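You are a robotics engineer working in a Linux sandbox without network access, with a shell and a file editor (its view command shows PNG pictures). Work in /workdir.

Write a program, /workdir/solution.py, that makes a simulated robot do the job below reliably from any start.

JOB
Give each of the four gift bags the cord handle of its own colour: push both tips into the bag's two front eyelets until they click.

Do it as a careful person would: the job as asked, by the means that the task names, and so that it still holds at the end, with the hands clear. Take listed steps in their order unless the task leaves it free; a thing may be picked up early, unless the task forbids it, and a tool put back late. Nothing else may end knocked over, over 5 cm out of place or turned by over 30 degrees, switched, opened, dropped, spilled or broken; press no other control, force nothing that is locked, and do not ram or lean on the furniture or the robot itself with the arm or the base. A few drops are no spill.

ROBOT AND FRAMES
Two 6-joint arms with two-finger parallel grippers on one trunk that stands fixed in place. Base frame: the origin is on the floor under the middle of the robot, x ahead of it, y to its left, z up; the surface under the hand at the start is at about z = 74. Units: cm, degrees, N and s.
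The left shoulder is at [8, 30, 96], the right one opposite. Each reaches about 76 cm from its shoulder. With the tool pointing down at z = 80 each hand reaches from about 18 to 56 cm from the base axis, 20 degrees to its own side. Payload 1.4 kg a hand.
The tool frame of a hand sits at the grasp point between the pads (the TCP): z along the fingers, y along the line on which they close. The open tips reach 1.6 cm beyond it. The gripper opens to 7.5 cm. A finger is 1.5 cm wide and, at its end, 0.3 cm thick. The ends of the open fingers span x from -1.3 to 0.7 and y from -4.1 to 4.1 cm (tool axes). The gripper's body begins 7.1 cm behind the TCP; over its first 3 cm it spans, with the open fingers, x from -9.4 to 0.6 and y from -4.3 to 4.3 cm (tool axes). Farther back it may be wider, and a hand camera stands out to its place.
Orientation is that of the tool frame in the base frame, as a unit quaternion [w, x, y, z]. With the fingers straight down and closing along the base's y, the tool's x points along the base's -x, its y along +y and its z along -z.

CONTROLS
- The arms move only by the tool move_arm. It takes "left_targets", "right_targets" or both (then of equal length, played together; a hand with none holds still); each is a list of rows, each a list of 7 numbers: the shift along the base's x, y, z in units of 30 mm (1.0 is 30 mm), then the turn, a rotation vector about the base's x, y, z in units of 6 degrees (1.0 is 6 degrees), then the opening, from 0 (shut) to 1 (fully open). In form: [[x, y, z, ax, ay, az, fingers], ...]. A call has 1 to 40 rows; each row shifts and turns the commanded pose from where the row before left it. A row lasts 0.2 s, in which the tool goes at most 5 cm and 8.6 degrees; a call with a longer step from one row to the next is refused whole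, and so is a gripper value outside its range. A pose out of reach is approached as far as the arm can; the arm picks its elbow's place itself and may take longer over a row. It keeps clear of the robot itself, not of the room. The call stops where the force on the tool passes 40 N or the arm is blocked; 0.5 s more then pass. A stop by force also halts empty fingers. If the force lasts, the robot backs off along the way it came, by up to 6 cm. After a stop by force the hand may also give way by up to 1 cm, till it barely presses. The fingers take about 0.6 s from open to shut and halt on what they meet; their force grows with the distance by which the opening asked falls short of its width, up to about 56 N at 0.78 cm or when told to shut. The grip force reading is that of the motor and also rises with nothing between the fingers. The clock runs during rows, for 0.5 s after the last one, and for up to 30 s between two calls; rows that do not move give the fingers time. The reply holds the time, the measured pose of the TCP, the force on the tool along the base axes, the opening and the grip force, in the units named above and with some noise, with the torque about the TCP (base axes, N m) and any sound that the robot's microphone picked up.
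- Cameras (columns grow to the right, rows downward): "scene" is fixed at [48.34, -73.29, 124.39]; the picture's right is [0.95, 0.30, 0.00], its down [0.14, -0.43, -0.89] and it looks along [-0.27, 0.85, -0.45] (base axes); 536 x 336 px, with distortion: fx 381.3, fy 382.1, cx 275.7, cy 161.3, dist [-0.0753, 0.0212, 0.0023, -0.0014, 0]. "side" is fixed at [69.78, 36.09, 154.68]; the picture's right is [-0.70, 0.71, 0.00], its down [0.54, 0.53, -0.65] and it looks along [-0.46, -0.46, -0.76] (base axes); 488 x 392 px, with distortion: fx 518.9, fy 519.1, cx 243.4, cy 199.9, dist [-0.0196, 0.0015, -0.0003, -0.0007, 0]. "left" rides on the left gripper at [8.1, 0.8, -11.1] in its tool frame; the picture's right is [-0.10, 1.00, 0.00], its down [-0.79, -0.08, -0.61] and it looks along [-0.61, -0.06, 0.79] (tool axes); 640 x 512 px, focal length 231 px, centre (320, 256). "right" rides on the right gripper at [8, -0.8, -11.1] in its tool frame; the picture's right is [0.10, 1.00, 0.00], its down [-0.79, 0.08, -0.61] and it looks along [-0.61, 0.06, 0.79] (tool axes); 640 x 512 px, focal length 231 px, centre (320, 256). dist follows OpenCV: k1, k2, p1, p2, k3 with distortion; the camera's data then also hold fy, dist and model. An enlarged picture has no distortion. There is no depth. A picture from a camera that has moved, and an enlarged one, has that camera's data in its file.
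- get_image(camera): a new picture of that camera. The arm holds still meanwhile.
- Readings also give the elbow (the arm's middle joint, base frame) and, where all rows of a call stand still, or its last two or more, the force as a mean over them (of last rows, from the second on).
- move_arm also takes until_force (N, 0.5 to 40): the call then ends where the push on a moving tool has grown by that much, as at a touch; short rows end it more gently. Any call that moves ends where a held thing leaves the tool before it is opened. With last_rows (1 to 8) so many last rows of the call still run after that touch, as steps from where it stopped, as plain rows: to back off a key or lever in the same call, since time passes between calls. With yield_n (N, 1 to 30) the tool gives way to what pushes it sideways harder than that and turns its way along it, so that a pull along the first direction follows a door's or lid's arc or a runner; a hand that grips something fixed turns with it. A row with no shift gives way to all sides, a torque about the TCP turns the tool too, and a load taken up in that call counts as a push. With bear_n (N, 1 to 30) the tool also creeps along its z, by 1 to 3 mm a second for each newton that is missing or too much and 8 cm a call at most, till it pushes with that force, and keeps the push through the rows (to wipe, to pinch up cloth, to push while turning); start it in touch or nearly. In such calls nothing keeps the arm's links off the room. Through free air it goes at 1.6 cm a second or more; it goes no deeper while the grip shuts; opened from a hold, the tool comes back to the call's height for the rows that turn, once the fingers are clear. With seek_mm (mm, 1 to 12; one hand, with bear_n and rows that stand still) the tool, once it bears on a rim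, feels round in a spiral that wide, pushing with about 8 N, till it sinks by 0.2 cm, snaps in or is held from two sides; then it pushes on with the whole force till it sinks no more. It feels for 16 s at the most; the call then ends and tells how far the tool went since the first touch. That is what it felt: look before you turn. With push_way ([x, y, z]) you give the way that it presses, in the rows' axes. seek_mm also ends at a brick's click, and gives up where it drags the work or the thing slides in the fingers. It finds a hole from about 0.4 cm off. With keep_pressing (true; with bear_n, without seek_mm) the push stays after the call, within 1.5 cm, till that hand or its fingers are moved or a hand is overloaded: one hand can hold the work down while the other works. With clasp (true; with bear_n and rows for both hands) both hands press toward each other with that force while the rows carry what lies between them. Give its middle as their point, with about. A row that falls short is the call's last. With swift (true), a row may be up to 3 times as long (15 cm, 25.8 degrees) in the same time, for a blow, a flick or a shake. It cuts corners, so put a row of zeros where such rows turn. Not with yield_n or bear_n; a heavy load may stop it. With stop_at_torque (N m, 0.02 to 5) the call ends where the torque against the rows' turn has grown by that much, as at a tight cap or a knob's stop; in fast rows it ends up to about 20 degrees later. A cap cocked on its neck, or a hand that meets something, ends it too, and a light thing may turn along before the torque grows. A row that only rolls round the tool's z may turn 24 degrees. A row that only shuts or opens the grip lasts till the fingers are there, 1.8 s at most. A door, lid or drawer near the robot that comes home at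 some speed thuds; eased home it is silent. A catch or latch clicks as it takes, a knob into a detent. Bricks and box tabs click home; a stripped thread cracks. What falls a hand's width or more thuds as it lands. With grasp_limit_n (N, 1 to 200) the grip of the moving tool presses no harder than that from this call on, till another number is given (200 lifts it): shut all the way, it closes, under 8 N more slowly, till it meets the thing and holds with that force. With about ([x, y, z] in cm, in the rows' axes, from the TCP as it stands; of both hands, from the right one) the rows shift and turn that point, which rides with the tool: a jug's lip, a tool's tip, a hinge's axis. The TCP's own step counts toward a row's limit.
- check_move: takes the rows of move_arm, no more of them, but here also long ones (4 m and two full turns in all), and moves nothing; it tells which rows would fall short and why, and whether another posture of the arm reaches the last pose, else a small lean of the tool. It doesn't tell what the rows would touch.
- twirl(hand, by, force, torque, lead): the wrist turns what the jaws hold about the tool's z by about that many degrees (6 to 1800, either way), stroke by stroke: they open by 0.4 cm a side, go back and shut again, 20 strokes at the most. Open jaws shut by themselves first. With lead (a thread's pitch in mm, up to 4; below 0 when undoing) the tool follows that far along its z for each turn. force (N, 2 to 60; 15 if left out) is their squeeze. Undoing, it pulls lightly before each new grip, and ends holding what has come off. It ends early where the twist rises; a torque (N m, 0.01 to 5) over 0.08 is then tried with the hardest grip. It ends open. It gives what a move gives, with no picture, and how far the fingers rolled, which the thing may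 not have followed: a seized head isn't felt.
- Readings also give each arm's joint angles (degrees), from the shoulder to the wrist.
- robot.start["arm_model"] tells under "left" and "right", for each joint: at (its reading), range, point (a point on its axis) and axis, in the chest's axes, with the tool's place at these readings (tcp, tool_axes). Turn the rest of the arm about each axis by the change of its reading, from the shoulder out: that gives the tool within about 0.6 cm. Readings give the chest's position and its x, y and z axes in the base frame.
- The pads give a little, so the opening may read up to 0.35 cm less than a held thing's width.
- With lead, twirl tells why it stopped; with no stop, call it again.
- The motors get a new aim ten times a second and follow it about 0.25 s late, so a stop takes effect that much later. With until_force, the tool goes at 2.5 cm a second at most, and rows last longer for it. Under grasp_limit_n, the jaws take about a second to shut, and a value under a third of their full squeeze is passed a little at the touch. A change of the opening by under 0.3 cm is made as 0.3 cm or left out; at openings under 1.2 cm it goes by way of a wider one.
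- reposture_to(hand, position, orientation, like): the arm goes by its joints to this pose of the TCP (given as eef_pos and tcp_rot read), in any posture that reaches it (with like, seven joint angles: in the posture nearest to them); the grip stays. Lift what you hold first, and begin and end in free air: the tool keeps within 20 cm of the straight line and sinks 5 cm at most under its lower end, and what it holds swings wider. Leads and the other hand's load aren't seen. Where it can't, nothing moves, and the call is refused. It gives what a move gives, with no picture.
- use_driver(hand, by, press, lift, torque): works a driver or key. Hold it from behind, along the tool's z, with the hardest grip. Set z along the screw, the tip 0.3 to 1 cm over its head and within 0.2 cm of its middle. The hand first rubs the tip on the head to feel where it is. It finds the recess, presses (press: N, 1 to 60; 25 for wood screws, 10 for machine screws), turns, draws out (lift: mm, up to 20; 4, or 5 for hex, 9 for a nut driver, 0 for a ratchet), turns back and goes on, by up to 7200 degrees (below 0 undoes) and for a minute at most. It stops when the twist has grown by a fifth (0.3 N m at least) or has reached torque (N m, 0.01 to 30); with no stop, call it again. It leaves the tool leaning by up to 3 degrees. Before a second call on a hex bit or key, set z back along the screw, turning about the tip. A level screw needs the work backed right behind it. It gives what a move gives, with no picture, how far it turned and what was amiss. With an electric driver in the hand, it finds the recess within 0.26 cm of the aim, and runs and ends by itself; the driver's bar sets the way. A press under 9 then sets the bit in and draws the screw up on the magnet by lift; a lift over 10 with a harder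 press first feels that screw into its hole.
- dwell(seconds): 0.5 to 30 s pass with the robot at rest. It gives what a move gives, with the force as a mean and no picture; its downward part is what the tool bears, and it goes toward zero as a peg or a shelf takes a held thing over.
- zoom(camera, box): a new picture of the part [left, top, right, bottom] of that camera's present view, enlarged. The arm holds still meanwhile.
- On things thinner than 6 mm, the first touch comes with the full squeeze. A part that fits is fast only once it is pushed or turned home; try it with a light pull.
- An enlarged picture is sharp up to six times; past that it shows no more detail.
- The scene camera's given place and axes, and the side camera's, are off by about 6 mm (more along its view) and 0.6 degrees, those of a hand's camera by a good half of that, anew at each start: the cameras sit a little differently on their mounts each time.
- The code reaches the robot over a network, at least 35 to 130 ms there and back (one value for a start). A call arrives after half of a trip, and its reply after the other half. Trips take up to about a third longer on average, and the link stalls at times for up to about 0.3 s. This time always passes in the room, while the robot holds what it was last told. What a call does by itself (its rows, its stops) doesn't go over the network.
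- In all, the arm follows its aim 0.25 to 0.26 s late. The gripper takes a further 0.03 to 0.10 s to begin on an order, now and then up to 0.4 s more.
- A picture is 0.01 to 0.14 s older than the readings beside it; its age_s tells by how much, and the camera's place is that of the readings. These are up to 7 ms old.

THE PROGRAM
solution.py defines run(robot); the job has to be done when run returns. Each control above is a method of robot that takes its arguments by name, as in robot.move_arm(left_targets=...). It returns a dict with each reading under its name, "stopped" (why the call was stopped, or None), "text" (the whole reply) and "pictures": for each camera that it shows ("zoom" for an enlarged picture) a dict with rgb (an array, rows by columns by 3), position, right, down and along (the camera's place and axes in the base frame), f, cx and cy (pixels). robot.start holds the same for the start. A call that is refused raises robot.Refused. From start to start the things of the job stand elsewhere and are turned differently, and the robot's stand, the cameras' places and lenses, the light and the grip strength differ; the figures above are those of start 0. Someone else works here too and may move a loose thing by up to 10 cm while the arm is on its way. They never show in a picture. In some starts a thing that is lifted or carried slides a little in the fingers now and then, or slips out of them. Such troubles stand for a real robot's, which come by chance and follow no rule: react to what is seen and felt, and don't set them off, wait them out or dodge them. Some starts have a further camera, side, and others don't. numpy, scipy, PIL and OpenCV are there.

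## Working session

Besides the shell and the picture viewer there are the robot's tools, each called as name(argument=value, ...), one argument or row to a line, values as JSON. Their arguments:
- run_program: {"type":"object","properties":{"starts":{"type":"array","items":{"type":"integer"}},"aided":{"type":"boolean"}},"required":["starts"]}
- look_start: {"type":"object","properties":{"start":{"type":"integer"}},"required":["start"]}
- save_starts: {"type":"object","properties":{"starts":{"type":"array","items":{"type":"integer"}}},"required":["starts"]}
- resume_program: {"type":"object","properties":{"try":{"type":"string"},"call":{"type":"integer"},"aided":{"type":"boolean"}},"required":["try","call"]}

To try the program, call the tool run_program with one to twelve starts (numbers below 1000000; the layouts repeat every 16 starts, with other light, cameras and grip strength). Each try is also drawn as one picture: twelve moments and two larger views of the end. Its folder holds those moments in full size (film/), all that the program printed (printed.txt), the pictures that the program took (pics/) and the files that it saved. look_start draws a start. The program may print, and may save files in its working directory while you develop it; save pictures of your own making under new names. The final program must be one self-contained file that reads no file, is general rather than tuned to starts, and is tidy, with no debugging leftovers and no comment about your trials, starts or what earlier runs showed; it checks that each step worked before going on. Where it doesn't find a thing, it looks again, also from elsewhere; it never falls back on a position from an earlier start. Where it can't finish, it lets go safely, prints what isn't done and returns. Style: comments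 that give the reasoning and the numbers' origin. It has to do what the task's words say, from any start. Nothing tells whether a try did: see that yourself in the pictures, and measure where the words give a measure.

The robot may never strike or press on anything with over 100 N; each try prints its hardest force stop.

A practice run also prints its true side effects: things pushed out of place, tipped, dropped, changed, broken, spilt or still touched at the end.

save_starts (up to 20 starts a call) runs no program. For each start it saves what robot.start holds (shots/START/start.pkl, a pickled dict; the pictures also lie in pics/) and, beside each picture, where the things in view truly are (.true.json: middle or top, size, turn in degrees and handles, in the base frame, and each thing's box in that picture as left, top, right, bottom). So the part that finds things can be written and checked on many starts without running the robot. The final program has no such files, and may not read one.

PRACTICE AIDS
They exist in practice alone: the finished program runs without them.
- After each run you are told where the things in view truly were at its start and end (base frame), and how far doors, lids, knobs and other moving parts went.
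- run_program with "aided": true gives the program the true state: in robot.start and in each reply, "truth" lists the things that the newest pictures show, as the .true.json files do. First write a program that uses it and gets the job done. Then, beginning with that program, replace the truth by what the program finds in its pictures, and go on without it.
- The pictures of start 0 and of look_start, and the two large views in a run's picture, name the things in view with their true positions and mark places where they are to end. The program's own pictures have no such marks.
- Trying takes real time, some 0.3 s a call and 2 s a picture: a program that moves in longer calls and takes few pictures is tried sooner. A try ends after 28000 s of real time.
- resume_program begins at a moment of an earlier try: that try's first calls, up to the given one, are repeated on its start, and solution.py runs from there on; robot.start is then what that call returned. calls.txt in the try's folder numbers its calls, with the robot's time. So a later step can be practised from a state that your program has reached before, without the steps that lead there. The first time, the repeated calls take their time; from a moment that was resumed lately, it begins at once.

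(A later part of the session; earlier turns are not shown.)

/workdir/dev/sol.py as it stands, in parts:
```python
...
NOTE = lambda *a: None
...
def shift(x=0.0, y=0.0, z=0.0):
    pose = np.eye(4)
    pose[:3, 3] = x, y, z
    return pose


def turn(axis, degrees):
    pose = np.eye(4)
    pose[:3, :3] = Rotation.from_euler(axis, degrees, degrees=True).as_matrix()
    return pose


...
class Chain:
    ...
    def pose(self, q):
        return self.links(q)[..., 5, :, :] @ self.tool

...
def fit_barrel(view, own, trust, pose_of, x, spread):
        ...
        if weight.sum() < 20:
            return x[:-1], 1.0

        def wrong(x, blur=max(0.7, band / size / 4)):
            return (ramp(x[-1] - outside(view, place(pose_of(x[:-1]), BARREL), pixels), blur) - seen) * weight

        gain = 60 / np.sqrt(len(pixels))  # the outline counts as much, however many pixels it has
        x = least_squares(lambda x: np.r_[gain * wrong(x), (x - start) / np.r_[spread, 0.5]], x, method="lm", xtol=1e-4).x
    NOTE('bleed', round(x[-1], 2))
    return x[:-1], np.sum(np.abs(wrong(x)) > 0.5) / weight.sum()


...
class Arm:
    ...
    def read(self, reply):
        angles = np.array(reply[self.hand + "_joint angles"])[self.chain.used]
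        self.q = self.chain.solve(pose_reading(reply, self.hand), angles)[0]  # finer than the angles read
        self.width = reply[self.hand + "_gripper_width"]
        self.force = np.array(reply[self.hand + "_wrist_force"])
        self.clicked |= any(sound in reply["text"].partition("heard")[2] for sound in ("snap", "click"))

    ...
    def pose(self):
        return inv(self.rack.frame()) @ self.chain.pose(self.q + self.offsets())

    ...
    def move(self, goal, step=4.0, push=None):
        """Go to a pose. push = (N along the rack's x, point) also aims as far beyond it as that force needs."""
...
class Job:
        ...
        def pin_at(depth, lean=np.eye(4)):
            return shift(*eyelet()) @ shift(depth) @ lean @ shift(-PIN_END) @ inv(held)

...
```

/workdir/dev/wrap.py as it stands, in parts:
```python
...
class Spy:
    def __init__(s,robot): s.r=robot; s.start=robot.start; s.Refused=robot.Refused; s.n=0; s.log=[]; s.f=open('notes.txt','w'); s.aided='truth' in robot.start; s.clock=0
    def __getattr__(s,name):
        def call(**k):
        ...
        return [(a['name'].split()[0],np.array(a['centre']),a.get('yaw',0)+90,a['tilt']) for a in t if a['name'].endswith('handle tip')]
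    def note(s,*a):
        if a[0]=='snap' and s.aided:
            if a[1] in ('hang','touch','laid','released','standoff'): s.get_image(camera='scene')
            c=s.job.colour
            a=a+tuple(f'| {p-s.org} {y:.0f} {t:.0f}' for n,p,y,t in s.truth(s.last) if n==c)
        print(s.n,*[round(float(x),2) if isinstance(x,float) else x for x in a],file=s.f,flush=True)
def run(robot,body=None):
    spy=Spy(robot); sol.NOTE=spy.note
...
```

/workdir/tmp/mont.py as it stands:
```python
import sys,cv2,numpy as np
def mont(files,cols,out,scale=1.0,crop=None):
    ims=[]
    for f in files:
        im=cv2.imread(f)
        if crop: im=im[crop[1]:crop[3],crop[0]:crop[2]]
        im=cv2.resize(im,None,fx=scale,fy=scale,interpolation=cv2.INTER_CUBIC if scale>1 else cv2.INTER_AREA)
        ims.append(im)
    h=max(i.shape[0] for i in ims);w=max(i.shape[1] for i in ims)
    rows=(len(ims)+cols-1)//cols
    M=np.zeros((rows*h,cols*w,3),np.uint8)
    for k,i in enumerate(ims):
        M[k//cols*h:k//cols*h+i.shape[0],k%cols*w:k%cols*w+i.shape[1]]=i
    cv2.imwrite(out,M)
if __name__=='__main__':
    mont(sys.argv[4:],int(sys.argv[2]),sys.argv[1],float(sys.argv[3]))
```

```bash
cd /workdir; sed -n 520,830p dev/sol.py
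```

```text
    def grip(self, opening):
        self.opening = opening
        self.play(np.zeros((2, 6)))

    def park(self):
        if not self.parked:
            self.opening = 1.0
            self.move(inv(self.rack.frame()) @ shift(27, 38 * self.side, 101) @ pointing(0))
            self.parked = True

    def look(self):
        """A picture with its pose; view.located tells whether the bags' print confirmed that."""
        view = View(self.robot.get_image(camera=self.hand)["pictures"][self.hand], self.pose() @ self.mount)
        view.located = self.rack.locate(self, view, 1.5 if self.located else 4.5)
        self.located |= view.located
        return view

    def zoom(self, point, half):
        """An enlarged picture of half cm around a point of the tool frame; its pose is in that frame."""
        local = place(inv(self.mount), point)
        size = np.array([1, 0.8]) * max(108, 2 * half * self.focal / local[2])  # 108 px give six times
        corner = np.clip(self.size / 2 + self.focal * local[:2] / local[2] - size / 2, 0, self.size - size)
        box = [int(value) for value in np.r_[corner, corner + size]]
        return View(self.robot.zoom(camera=self.hand, box=box)["pictures"]["zoom"], self.mount)

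    def measure_mount(self):
        """Find how the camera sits on the hand from the open fingertips, seen against the wall."""
        for y, yaw, tilt in ((20, 0, 50), (10, -15, 55), (25, -10, 62)):
            self.move(inv(self.rack.frame()) @ shift(37, y * self.side, 100) @ turn("z", yaw * self.side) @ pointing(tilt))
            view = self.zoom([0, 0, 0], 5.6)
            ends = find_fingers(view)

            def misses(offset):
                view.pose = shift(*offset) @ self.mount
                return (view.project(FINGERTIPS) - ends).ravel()

            fit = least_squares(misses, np.zeros(3))
            NOTE('mount', fit.x, fit.fun)
            if norm(fit.x) < 1.6 and np.abs(fit.fun).max() < 4:  # it is some millimetres off, not more
                self.mount = shift(*fit.x) @ self.mount
                return


# ------------------------------------------------------------------ the job

def holding(tilt, backward=False):
    """The tool's pose in the frame of a tip that it grips across the barrel.

    The fingertips' lowest corner is then just on the table, so the pads cover as
    much of the barrel as they can, and they end 0.5 cm short of its front.
    """
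    lean = pointing(tilt)
    corner = place(lean, [0.53, 0, 1.61])
    return turn("z", 180 * backward) @ shift(*([-0.15, 0, -BARREL_RADIUS - 0.08] - corner)) @ lean


class Job:
    CORD = 21.0          # between the barrels
    HANG = 24.5          # from the held barrel down to the pin of the hanging one
    READY = 0.33         # opening that leaves 0.6 cm on each side of a barrel
    TILTS = (40, 35, 45)  # keep the gripper's body off the bag and the camera off the table
    GRID = np.stack(np.broadcast_arrays(*np.meshgrid(np.arange(-30, RAIL_FRONT, 0.1), np.arange(-48, 48, 0.1)),
                                        BARREL_RADIUS), -1)

    def __init__(self, robot):
        self.rack = Rack()
        self.arms = [Arm(robot, self.rack, hand) for hand in ("left", "right")]
        self.tips = {colour: [] for colour in COLOURS}  # those lying on the table
        self.cover = {colour: np.zeros(self.GRID.shape[:2], bool) for colour in COLOURS}
        self.done = {colour: [] for colour in COLOURS}  # sides whose tip has clicked in

    def use(self, arm):
        for other in self.arms:
            if other is not arm:
                other.park()
        return arm

    # ---- looking

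    def find_rack(self):
        for arm in self.arms:
            self.use(arm).measure_mount()
            for count, (y, yaw) in enumerate(((12, 0), (2, 0), (24, 0), (0, -20), (30, 20))):
                if count >= 2 and arm.located and len(self.rack.known) == len(COLOURS):
                    break
                arm.move(inv(self.rack.frame()) @ shift(36, y * arm.side, 94) @ turn("z", yaw * arm.side) @ pointing(30))
                arm.look()
            if arm.located and len(self.rack.known) == len(COLOURS):
                self.scan(13 * arm.side, arm)

    def scan(self, y, arm=None, x=-13):
        """Look down on the table around y and renew what is known of that part."""
        goal = shift(x, y, 17.5) @ pointing(10)
        arm = arm or min(self.arms, key=lambda arm: arm.strain(goal) + 0.3 * arm.parked)
        self.use(arm).opening = 1.0
        arm.move(goal)
        view = arm.look()

        def in_view(points, margin):
            """Inside the picture, above the fingers in it, and seen steeply enough."""
            u, v = np.moveaxis(view.project(points), -1, 0)
            ray = points - view.pose[:3, 3]
            fingers = view.project(place(arm.pose(), FINGERTIPS))[:, 1].min()
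            return ((u > margin) & (u < arm.size[0] - margin) & (v > margin) & (v < fingers)
                    & (norm(ray[..., :2], axis=-1) < -1.15 * ray[..., 2]))

        inside = in_view(self.GRID, 12)
        for colour in COLOURS:
            found = find_tips(view, colour, self.GRID, inside) if len(self.done[colour]) < 2 else []
            kept = [tip for tip in self.tips[colour] if not in_view(tip[:3, 3], 20)
                    and all(norm(tip[:3, 3] - new[:3, 3]) > 1.5 for new in found)]
            self.tips[colour] = (found + kept)[:2 - len(self.done[colour])]
            self.cover[colour][inside] = view.sample(tints(view, colour)[0], self.GRID)[inside] > 0.5
        NOTE('scan', y, view.located, {c: [np.r_[t[:2, 3], heading(t)] for t in self.tips[c]] for c in COLOURS})

    def search(self, colour):
        """Look for the handle from more and more places until a tip of it is in view."""
        near = self.rack.bag_y(colour) if self.done[colour] else 0
        for x in (-13, -19):
            for y in sorted((-28, -14, 0, 14, 28), key=lambda y: abs(y - near)):
                if not self.tips[colour]:
                    self.scan(y, x=x)

    # ---- planning

    def crowding(self, points, colours):
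        """Share of the points (last but one axis) that cords or tips of these colours lie on."""
        cover = np.any([self.cover[colour] for colour in colours], 0)
        cell = np.round((points - self.GRID[0, 0]) / 0.1).astype(int)
        return cover[cell[..., 1].clip(0, len(cover) - 1), cell[..., 0].clip(0, cover.shape[1] - 1)].mean(-1)

    def nearness(self, hands):
        """0 where the hand keeps 1 cm from rail, bags and fitted tips; 1 where it would touch."""
        x, y, z = np.moveaxis(HAND @ np.swapaxes(hands[..., :3, :3], -1, -2) + hands[..., None, :3, 3], -1, 0)
        gaps = [np.maximum(RAIL_FRONT - x, z - RAIL_TOP) + 0.5, np.maximum(-x, z - BAG_TOP)]
        for colour in COLOURS:
            for side in self.done[colour]:
                _, eye_y, eye_z = self.rack.eyelet(colour, side)
                gaps.append(np.maximum(-2.5 - x, np.hypot(y - eye_y, z - eye_z) - 1.2))
        return np.maximum(0, 1 - np.min(gaps, 0).min(-1))

    def cost(self, arm, hands):
        return arm.strain(hands) + self.nearness(hands)

    def fitter(self, colour):
        """The arm that reaches this bag's eyelets best."""
        hands = np.array([shift(*self.rack.eyelet(colour, side)) @ shift(-1.2) @ holding(40) for side in (0, 1)])
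        return min(self.arms, key=lambda arm: (arm.strain(hands).max().round(1), -arm.side * self.rack.bag_y(colour)))

    def best_grasp(self, colour):
        """(cost, tip, grip) of the easiest way for the bag's own arm to take a tip."""
        jaws = [[x, side * y, 0] for x in np.linspace(-1, 1, 9) for y in np.linspace(1, 1.7, 4) for side in (-1, 1)]
        options = [(tip, holding(tilt), 0.1 * rank + min(0.6, 3 * self.crowding(place(tip, jaws), COLOURS)))
                   for tip in self.tips[colour] for rank, tilt in enumerate(self.TILTS)]
        costs = self.cost(self.fitter(colour), np.array([tip @ grip for tip, grip, _ in options]))
        return min(((cost + extra, tip, grip) for cost, (tip, grip, extra) in zip(costs, options)), key=lambda o: o[0])

    def best_landing(self, colour):
        """(cost, pose, first eyelet): a free place for the second tip while the first goes in."""
        options = [(lying(x, self.rack.bag_y(colour) + way * y, 0), int(way < 0), abs(x + 10) / 10 + abs(y - 4) / 15)
                   for x in (-8.5, -10, -11.5) for y in (0, 2, 3, 4, 5, 6, 7) for way in (-1, 1)]
        around = [[x, y, 0] for x in np.linspace(-4, 3, 29) for y in np.linspace(-2.2, 2.2, 19)]
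        others = [other for other in COLOURS if other != colour]
        costs = self.cost(self.fitter(colour), np.array([tip @ holding(40) for tip, _, _ in options]))
        return min(((cost + extra + 8 * self.crowding(place(tip, around), others), tip, side)
                    for cost, (tip, side, extra) in zip(costs, options)), key=lambda o: o[0])

    # ---- handling

    def pick(self, arm, colour, tip, grip):
        """Take a lying tip; returns its pose in the tool frame."""
        self.use(arm).opening = self.READY
        arm.move(shift(z=4) @ tip @ grip)
        arm.look()
        view = arm.zoom(place(inv(arm.pose()), tip[:3, 3]), 4.5)
        view.pose = arm.pose() @ arm.mount
        # From so low the bearing tells more of the hand's height than of the tip's distance.
        x, wrong = fit_barrel(view, *tints(view, colour), lambda x: tip @ shift(*x[:3]) @ turn("z", x[3]),
                              [0, 0, 0, 0], [0.15, 0.5, 0.2, 5])
        NOTE('hover', x, wrong)
        if wrong > 0.3 or norm(x[:3]) > 0.9:
            self.tips[colour] = []
            raise Trouble(f"the {colour} tip no longer lies where it was seen")
        goal = tip @ shift(*x[:3]) @ turn("z", x[3]) @ grip
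        arm.move(shift(z=1.2) @ goal, 2)
        for _ in range(3):
            arm.move(goal, 1)
            if norm(between(arm.pose(), goal)[:2]) < 0.15:
                break
        held = inv(grip)  # the fingers centre and straighten the barrel as they shut
        held[[0, 2], 3] = (inv(arm.pose()) @ goal @ inv(grip))[[0, 2], 3]
        arm.grip(0)
        NOTE('shut', arm.width)
        self.tips[colour] = [other for other in self.tips[colour] if other is not tip]
        self.check_grip(arm, colour)
        arm.move(shift(-0.5, 0, 4) @ arm.pose(), 2)
        return held

    def check_grip(self, arm, colour):
        if not 0.8 < arm.width < 1.25:  # the pads give, so the 1.2 cm barrel reads about 1.05
            raise Trouble(f"the {arm.hand} hand doesn't hold the {colour} tip")

    def lay_other(self, arm, colour, held, landing):
        """Lift the handle until its other tip hangs, and lay that down with its pin toward the bags."""
        def carry(x, y, z, step):
            arm.move(shift(x, y, z) @ inv(held), step)
            self.check_grip(arm, colour)

        x, y = landing[:2, 3]
        above = x + PIN_END + 3  # the cord leaves the held tip backward and hangs 3 cm behind it
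        carry(-7, arm.pose()[1, 3], self.HANG + 3, 3)
        self.tips[colour], self.cover[colour][:] = [], False
        carry(above, y, self.HANG + 3, 2)
        NOTE('snap', 'hang')
        carry(above, y, self.HANG, 1)
        NOTE('snap', 'touch')
        carry(above - 6, y, self.HANG - 6, 1)
        NOTE('snap', 'laid')

    def inspect(self, arm, colour, held):
        """Measure the held tip against the wall: before its own bag it would not stand out."""
        view = arm.zoom(held[:3, 3], 3.4)
        x, wrong = fit_barrel(view, *tints(view, colour), lambda x: held @ shift(*x[:3]) @ turn("yz", x[3:]),
                              [0] * 5, [0.3, 0.1, 0.3, 8, 1.5])
        NOTE('held', x, wrong)
        if wrong > 0.3:
            raise Trouble(f"the {colour} tip has moved in the fingers")
        return held @ shift(*x[:3]) @ turn("yz", x[3:])

    def fit_tip(self, arm, colour, side, held):
        """Bring the held tip's pin to the eyelet by sight and push it in until it clicks."""
        def eyelet():
            return self.rack.eyelet(colour, side)

        def pin_at(depth, lean=np.eye(4)):
            return shift(*eyelet()) @ shift(depth) @ lean @ shift(-PIN_END) @ inv(held)

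        def pin():
            return place(arm.pose() @ held, [PIN_END, 0, 0]) - eyelet()

        arm.move(shift(z=3.5) @ pin_at(-4, turn("y", -14)), 2)
        self.check_grip(arm, colour)
        held = self.inspect(arm, colour, held)
        for gap in (2, 1, 0.5, 0.4, 0.4, 0.4, 0.4):
            arm.move(pin_at(-gap), 2)
            self.check_grip(arm, colour)
            located = arm.look().located
            NOTE('servo', located, pin())
            if located and gap <= 0.5 and norm(pin()[1:]) < 0.08:
                break
        NOTE('snap', 'standoff')
        arm.clicked = False
        arm.move(pin_at(0.3), 1, (2, eyelet()))
        NOTE('snap', 'contact', pin())
        for force, roll in ((8, 0), (14, 0), (14, 8), (14, -8), (17, 8), (17, -8), (20, 8), (20, -8), (22, 8), (22, -8)):
            arm.move(pin_at(1, turn("x", roll)), 2, (force, eyelet()))
            NOTE('snap', 'push', force, roll, pin(), arm.clicked)
            if arm.clicked:
                break
        if not arm.clicked:
            arm.move(pin_at(-2), 1)
            raise Trouble(f"the {colour} tip didn't click")
        self.done[colour].append(side)
        arm.move(pin_at(1), 2, (force, eyelet()))
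        arm.move(pin_at(1), 2, (2, eyelet()))
        arm.grip(self.READY)
        arm.move(shift(-4, 0, 4) @ arm.pose(), 2)
        NOTE('snap', 'released')

    def next_step(self, colour):
        arm = self.fitter(colour)
        cost, tip, grip = self.best_grasp(colour)
        NOTE('grasp', colour, arm.hand, cost, tip[:2, 3])
        if self.done[colour]:
            side = 1 - self.done[colour][0]
            held = self.pick(arm, colour, tip, grip)
        else:
            cost, landing, side = self.best_landing(colour)
            NOTE('landing', cost, landing[:2, 3], side)
            held = self.pick(arm, colour, tip, grip)
            self.lay_other(arm, colour, held, landing)
        self.fit_tip(arm, colour, side, held)
        if len(self.done[colour]) < 2:
            self.scan(self.rack.bag_y(colour), arm)
        else:
            self.cover[colour][:] = False

    def work(self):
        self.find_rack()
        for _ in range(8):
            todo = [colour for colour in COLOURS if len(self.done[colour]) < 2]
            for colour in todo:
                self.search(colour)
            colour = min(todo, key=lambda c: -10 if self.done[c] else self.best_grasp(c)[0] + self.best_landing(c)[0])
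            self.next_step(colour)


def run(robot):
    job = Job(robot)
    job.work()
    for arm in job.arms:
        arm.park()
```

View /workdir/runs/014_start0/film.png

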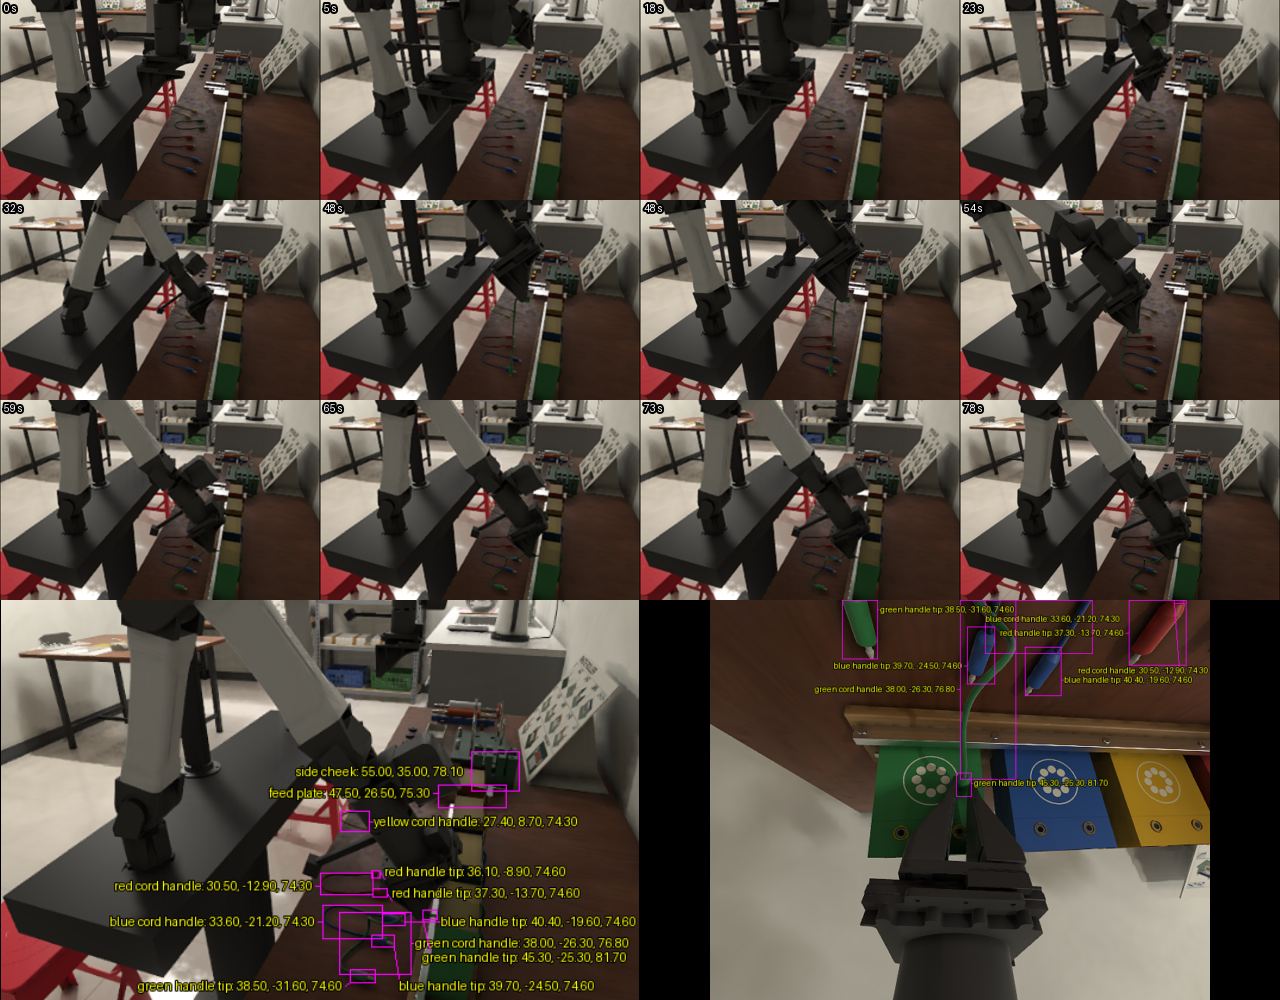

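```bash
cd /workdir; ls runs/014_start0/pics | tr '\n' ' '
```

```text
000_left.json 000_left.png 000_right.json 000_right.png 000_scene.json 000_scene.png 000_side.json 000_side.png 004_zoom.json 004_zoom.png 006_left.json 006_left.png 008_left.json 008_left.png 011_left.json 011_left.png 015_zoom.json 015_zoom.png 018_right.json 018_right.png 020_right.json 020_right.png 022_right.json 022_right.png 025_right.json 025_right.png 026_zoom.json 026_zoom.png 035_scene.json 035_scene.png 037_scene.json 037_scene.png 039_scene.json 039_scene.png 041_zoom.json 041_zoom.png 044_right.json 044_right.png 046_right.json 046_right.png 048_right.json 048_right.png 050_right.json 050_right.png 053_right.json 053_right.png 055_right.json 055_right.png 057_right.json 057_right.png 058_scene.json 058_scene.png 
```

```bash
cd /workdir; python3 tmp/mont.py tmp/m.png 2 1.0 runs/014_start0/pics/026_zoom.png runs/014_start0/pics/041_zoom.png runs/014_start0/pics/044_right.png runs/014_start0/pics/035_scene.png; cat runs/014_start0/pics/041_zoom.json
```

```text
{"position": [26.39, -26.24, 89.11], "right": [-0.0914, 0.9921, -0.0851], "down": [-0.0081, 0.0847, 0.9963], "along": [0.9958, 0.0918, 0.0003], "f": 1358.7, "cx": 302.3, "cy": 376.6, "age_s": 0.045}
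```

View /workdir/tmp/m.png

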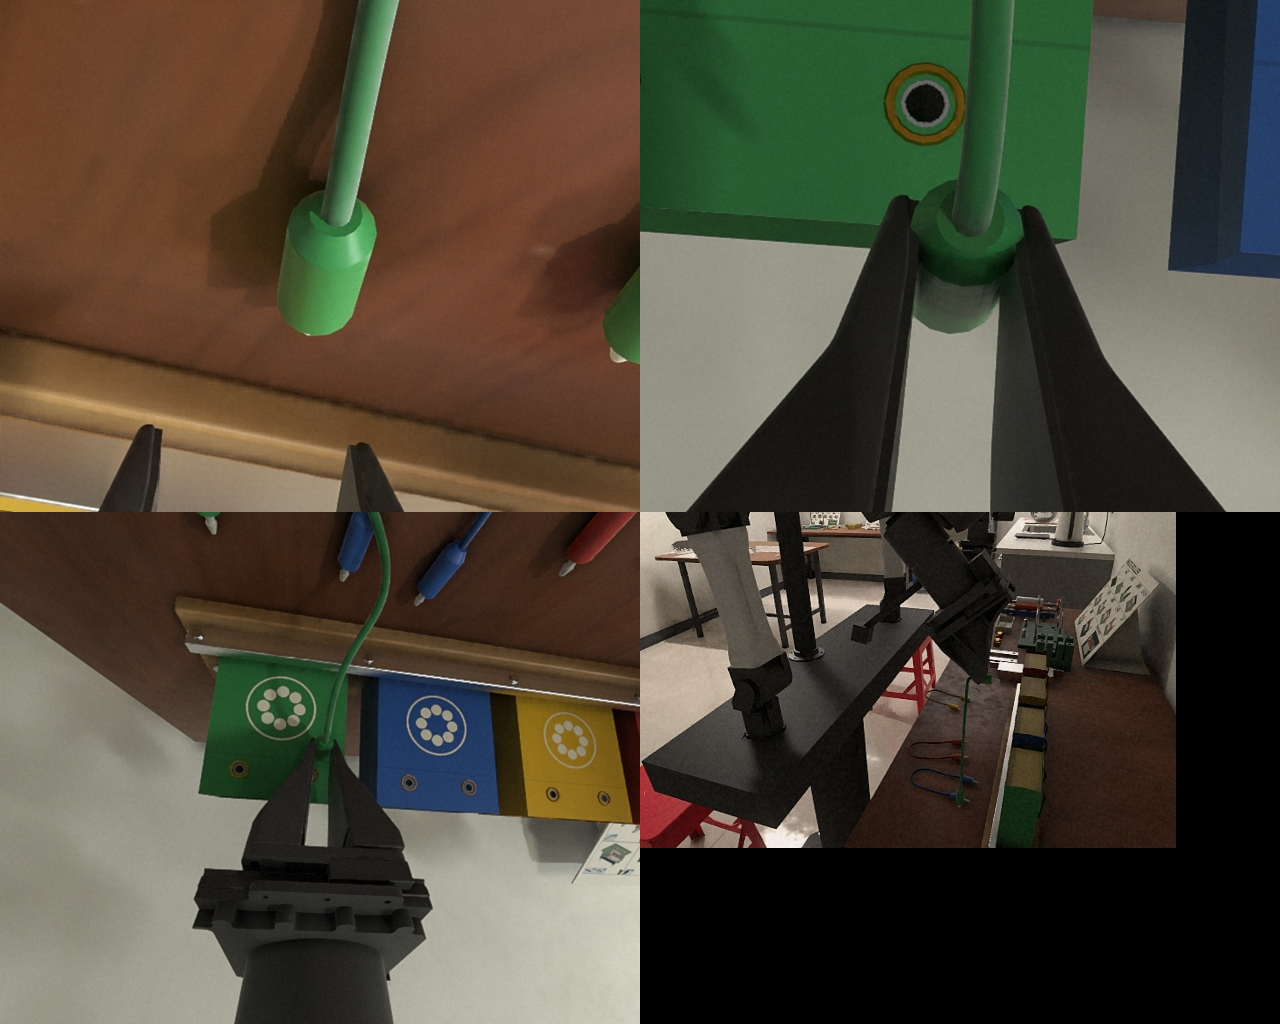

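```bash
cd /workdir; python3 - <<'E'
s=open('dev/sol.py').read()
s=s.replace("""        NOTE('held', x, wrong)
        if wrong > 0.3:""","""        NOTE('held', x, wrong)
        NOTE('inhand', view, held, colour, arm)
        return held
        if wrong > 0.3:""")
s=s.replace("arm.move(shift(z=3.5) @ pin_at(-4, turn(\"y\", -14)), 2)","arm.move(shift(z=5.5) @ pin_at(-4, turn(\"y\", -14)), 2)")
s=s.replace("    NOTE('bleed', round(x[-1], 2))\n","")
open('dev/sol.py','w').write(s)
s=open('dev/wrap.py').read()
s=s.replace("""    def note(s,*a):
""","""    def note(s,*a):
        if a[0]=='cand': return
        if a[0]=='inhand':
            _,view,held,colour,arm=a
            s.inhand.append(dict(rgb=view.rgb.astype(np.uint8),f=view.f,centre=view.centre,pose=view.pose.copy(),held=held.copy(),colour=colour,hand=arm.hand,n=s.n,width=arm.width,tool=arm.pose()))
            pickle.dump(s.inhand,open('inhand.pkl','wb')); return
""")
s=s.replace("s.clock=0\n","s.clock=0; s.inhand=[]\n",1)
open('dev/wrap.py','w').write(s)
E
```

```text
(no output)
```

run_program(
  starts=[0,1,2],
  aided=true,
)

```text
start 0: the program ran to its end; ended at 131 s after 92 calls; force stops 0; side effects: none; picture: runs/015_start0/film.png
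truly, at the start (base frame, cm): red cord handle middle [30.5, -12.9, 74.3]; red handle tip middle [36.1, -8.9, 74.6], turned -76.0 degrees; red handle tip middle [37.3, -13.7, 74.6], turned -76.0 degrees; yellow cord handle middle [27.4, 8.7, 74.3]; yellow handle tip middle [34.3, 8.7, 74.6], turned -111.0 degrees; yellow handle tip middle [32.5, 4.1, 74.6], turned -111.0 degrees; blue cord handle middle [33.6, -21.2, 74.3]; blue handle tip middle [40.4, -19.6, 74.6], turned -98.0 degrees; blue handle tip middle [39.7, -24.6, 74.6], turned -98.0 degrees; green cord handle middle [32.6, -1.6, 74.3]; green handle tip middle [38.0, 2.7, 74.6], turned -73.0 degrees; green handle tip middle [39.5, -2.1, 74.6], turned -73.0 degrees; bridge middle [39.5, 34.2, 74.6], turned -90.0 degrees; bridge middle [39.5, 39.8, 74.6], turned -90.0 degrees; feed plate middle [47.5, 26.5, 75.3], turned 0.0 degrees; bearing block middle [37.3, 46.8, 75.3], turned -90.0 degrees
truly, at the end (base frame, cm): red cord handle middle [30.5, -12.9, 74.3]; red handle tip middle [36.1, -8.9, 74.6], turned -76.0 degrees; red handle tip middle [37.3, -13.7, 74.6], turned -76.0 degrees; yellow cord handle middle [27.4, 8.7, 74.3]; yellow handle tip middle [34.3, 8.7, 74.6], turned -111.0 degrees; yellow handle tip middle [32.5, 4.1, 74.6], turned -111.0 degrees; blue cord handle middle [33.6, -21.2, 74.3]; blue handle tip middle [40.4, -19.6, 74.6], turned -98.0 degrees; blue handle tip middle [39.7, -24.6, 74.6], turned -98.0 degrees; green cord handle middle [42.9, -27.8, 81.2]; green handle tip middle [46.3, -30.4, 85.3], turned 90.0 degrees; green handle tip middle [46.3, -25.4, 85.3], turned -90.0 degrees; feed plate middle [47.5, 26.5, 75.3], turned 0.0 degrees; bridge middle [39.5, 34.2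, 74.6], turned -90.0 degrees; bridge middle [39.5, 39.8, 74.6], turned -90.0 degrees; side cheek middle [55.0, 35.0, 78.1], turned -90.0 degrees
EXC Trouble("the left hand doesn't hold the yellow tip")
done {'red': [], 'yellow': [], 'green': [1, 0], 'blue': []} clock 131.1

start 1: the program ran to its end; ended at 46 s after 26 calls; force stops 0; side effects: gift red handle right is still touched; picture: runs/015_start1/film.png
truly, at the start (base frame, cm): red cord handle middle [35.9, -11.6, 74.3]; red handle tip middle [42.8, -12.0, 74.6], turned -115.0 degrees; red handle tip middle [40.6, -16.5, 74.6], turned -115.0 degrees; yellow cord handle middle [25.2, 6.7, 73.8]; yellow handle tip middle [29.0, 12.4, 74.6], turned -56.0 degrees; yellow handle tip middle [31.8, 8.3, 74.6], turned -56.0 degrees; blue cord handle middle [30.4, -26.5, 74.3]; blue handle tip middle [35.3, -21.7, 74.6], turned -66.0 degrees; blue handle tip middle [37.3, -26.2, 74.6], turned -66.0 degrees; green cord handle middle [33.3, 3.8, 74.3]; green handle tip middle [40.0, 5.7, 74.6], turned -96.0 degrees; green handle tip middle [39.5, 0.7, 74.6], turned -96.0 degrees; feed plate middle [47.5, 31.5, 75.3], turned 0.0 degrees; bridge middle [39.5, 39.2, 74.6], turned -90.0 degrees
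truly, at the end (base frame, cm): red cord handle middle [35.6, -11.4, 74.7]; red handle tip middle [42.8, -12.0, 74.6], turned -115.0 degrees; red handle tip middle [39.8, -16.0, 76.9], turned -116.0 degrees; yellow cord handle middle [25.2, 6.7, 73.8]; yellow handle tip middle [29.0, 12.4, 74.6], turned -56.0 degrees; yellow handle tip middle [31.8, 8.3, 74.6], turned -56.0 degrees; blue cord handle middle [30.4, -26.5, 74.3]; blue handle tip middle [35.3, -21.7, 74.6], turned -66.0 degrees; blue handle tip middle [37.3, -26.2, 74.6], turned -66.0 degrees; green cord handle middle [33.3, 3.8, 74.3]; green handle tip middle [40.0, 5.7, 74.6], turned -96.0 degrees; green handle tip middle [39.5, 0.7, 74.6], turned -96.0 degrees
EXC Trouble("the left arm can't reach")
done {'red': [], 'yellow': [], 'green': [], 'blue': []} clock 46.1

start 2: the program ran to its end; ended at 87 s after 60 calls; force stops 0; side effects: gift green handle right is still touched; picture: runs/015_start2/film.png
truly, at the start (base frame, cm): red cord handle middle [34.7, -4.2, 74.3]; red handle tip middle [41.3, -2.2, 74.6], turned -94.0 degrees; red handle tip middle [40.9, -7.2, 74.6], turned -94.0 degrees; yellow cord handle middle [30.5, 21.8, 74.3]; yellow handle tip middle [37.3, 22.9, 74.6], turned -102.0 degrees; yellow handle tip middle [36.3, 18.0, 74.6], turned -102.0 degrees; blue cord handle middle [33.2, -25.7, 74.3]; blue handle tip middle [37.1, -20.0, 74.6], turned -55.0 degrees; blue handle tip middle [39.9, -24.1, 74.6], turned -55.0 degrees; green cord handle middle [33.9, 7.5, 74.3]; green handle tip middle [40.8, 6.6, 74.6], turned -119.0 degrees; green handle tip middle [38.4, 2.3, 74.6], turned -119.0 degrees; feed plate middle [47.5, 36.5, 75.3],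 turned 0.0 degrees
truly, at the end (base frame, cm): red cord handle middle [34.7, -4.2, 74.3]; red handle tip middle [41.3, -2.2, 74.6], turned -94.0 degrees; red handle tip middle [40.9, -7.2, 74.6], turned -94.0 degrees; yellow cord handle middle [30.5, 21.8, 74.3]; yellow handle tip middle [37.3, 22.9, 74.6], turned -102.0 degrees; yellow handle tip middle [36.3, 18.0, 74.6], turned -102.0 degrees; blue cord handle middle [33.2, -25.7, 74.3]; blue handle tip middle [37.1, -20.0, 74.6], turned -55.0 degrees; blue handle tip middle [39.9, -24.1, 74.6], turned -55.0 degrees; green cord handle middle [39.6, -21.0, 78.1]; green handle tip middle [39.1, -15.0, 74.6], turned -42.0 degrees; green handle tip middle [45.3, -20.5, 85.0], turned -90.0 degrees; bridge middle [39.5, 44.2, 74.6], turned -90.0 degrees; bridge middle [39.5, 49.8, 74.6], turned -90.0 degrees; feed plate middle [47.5, 36.5, 75.3], turned 0.0 degrees; side cheek middle [55.0, 45.0, 78.1], turned -90.0 degrees
EXC Trouble('the right arm was stopped: stopped in row 6 (right hand): the arm was blocked; the commanded pose is now the measured one')
done {'red': [], 'yellow': [], 'green': [], 'blue': []} clock 87.2
```

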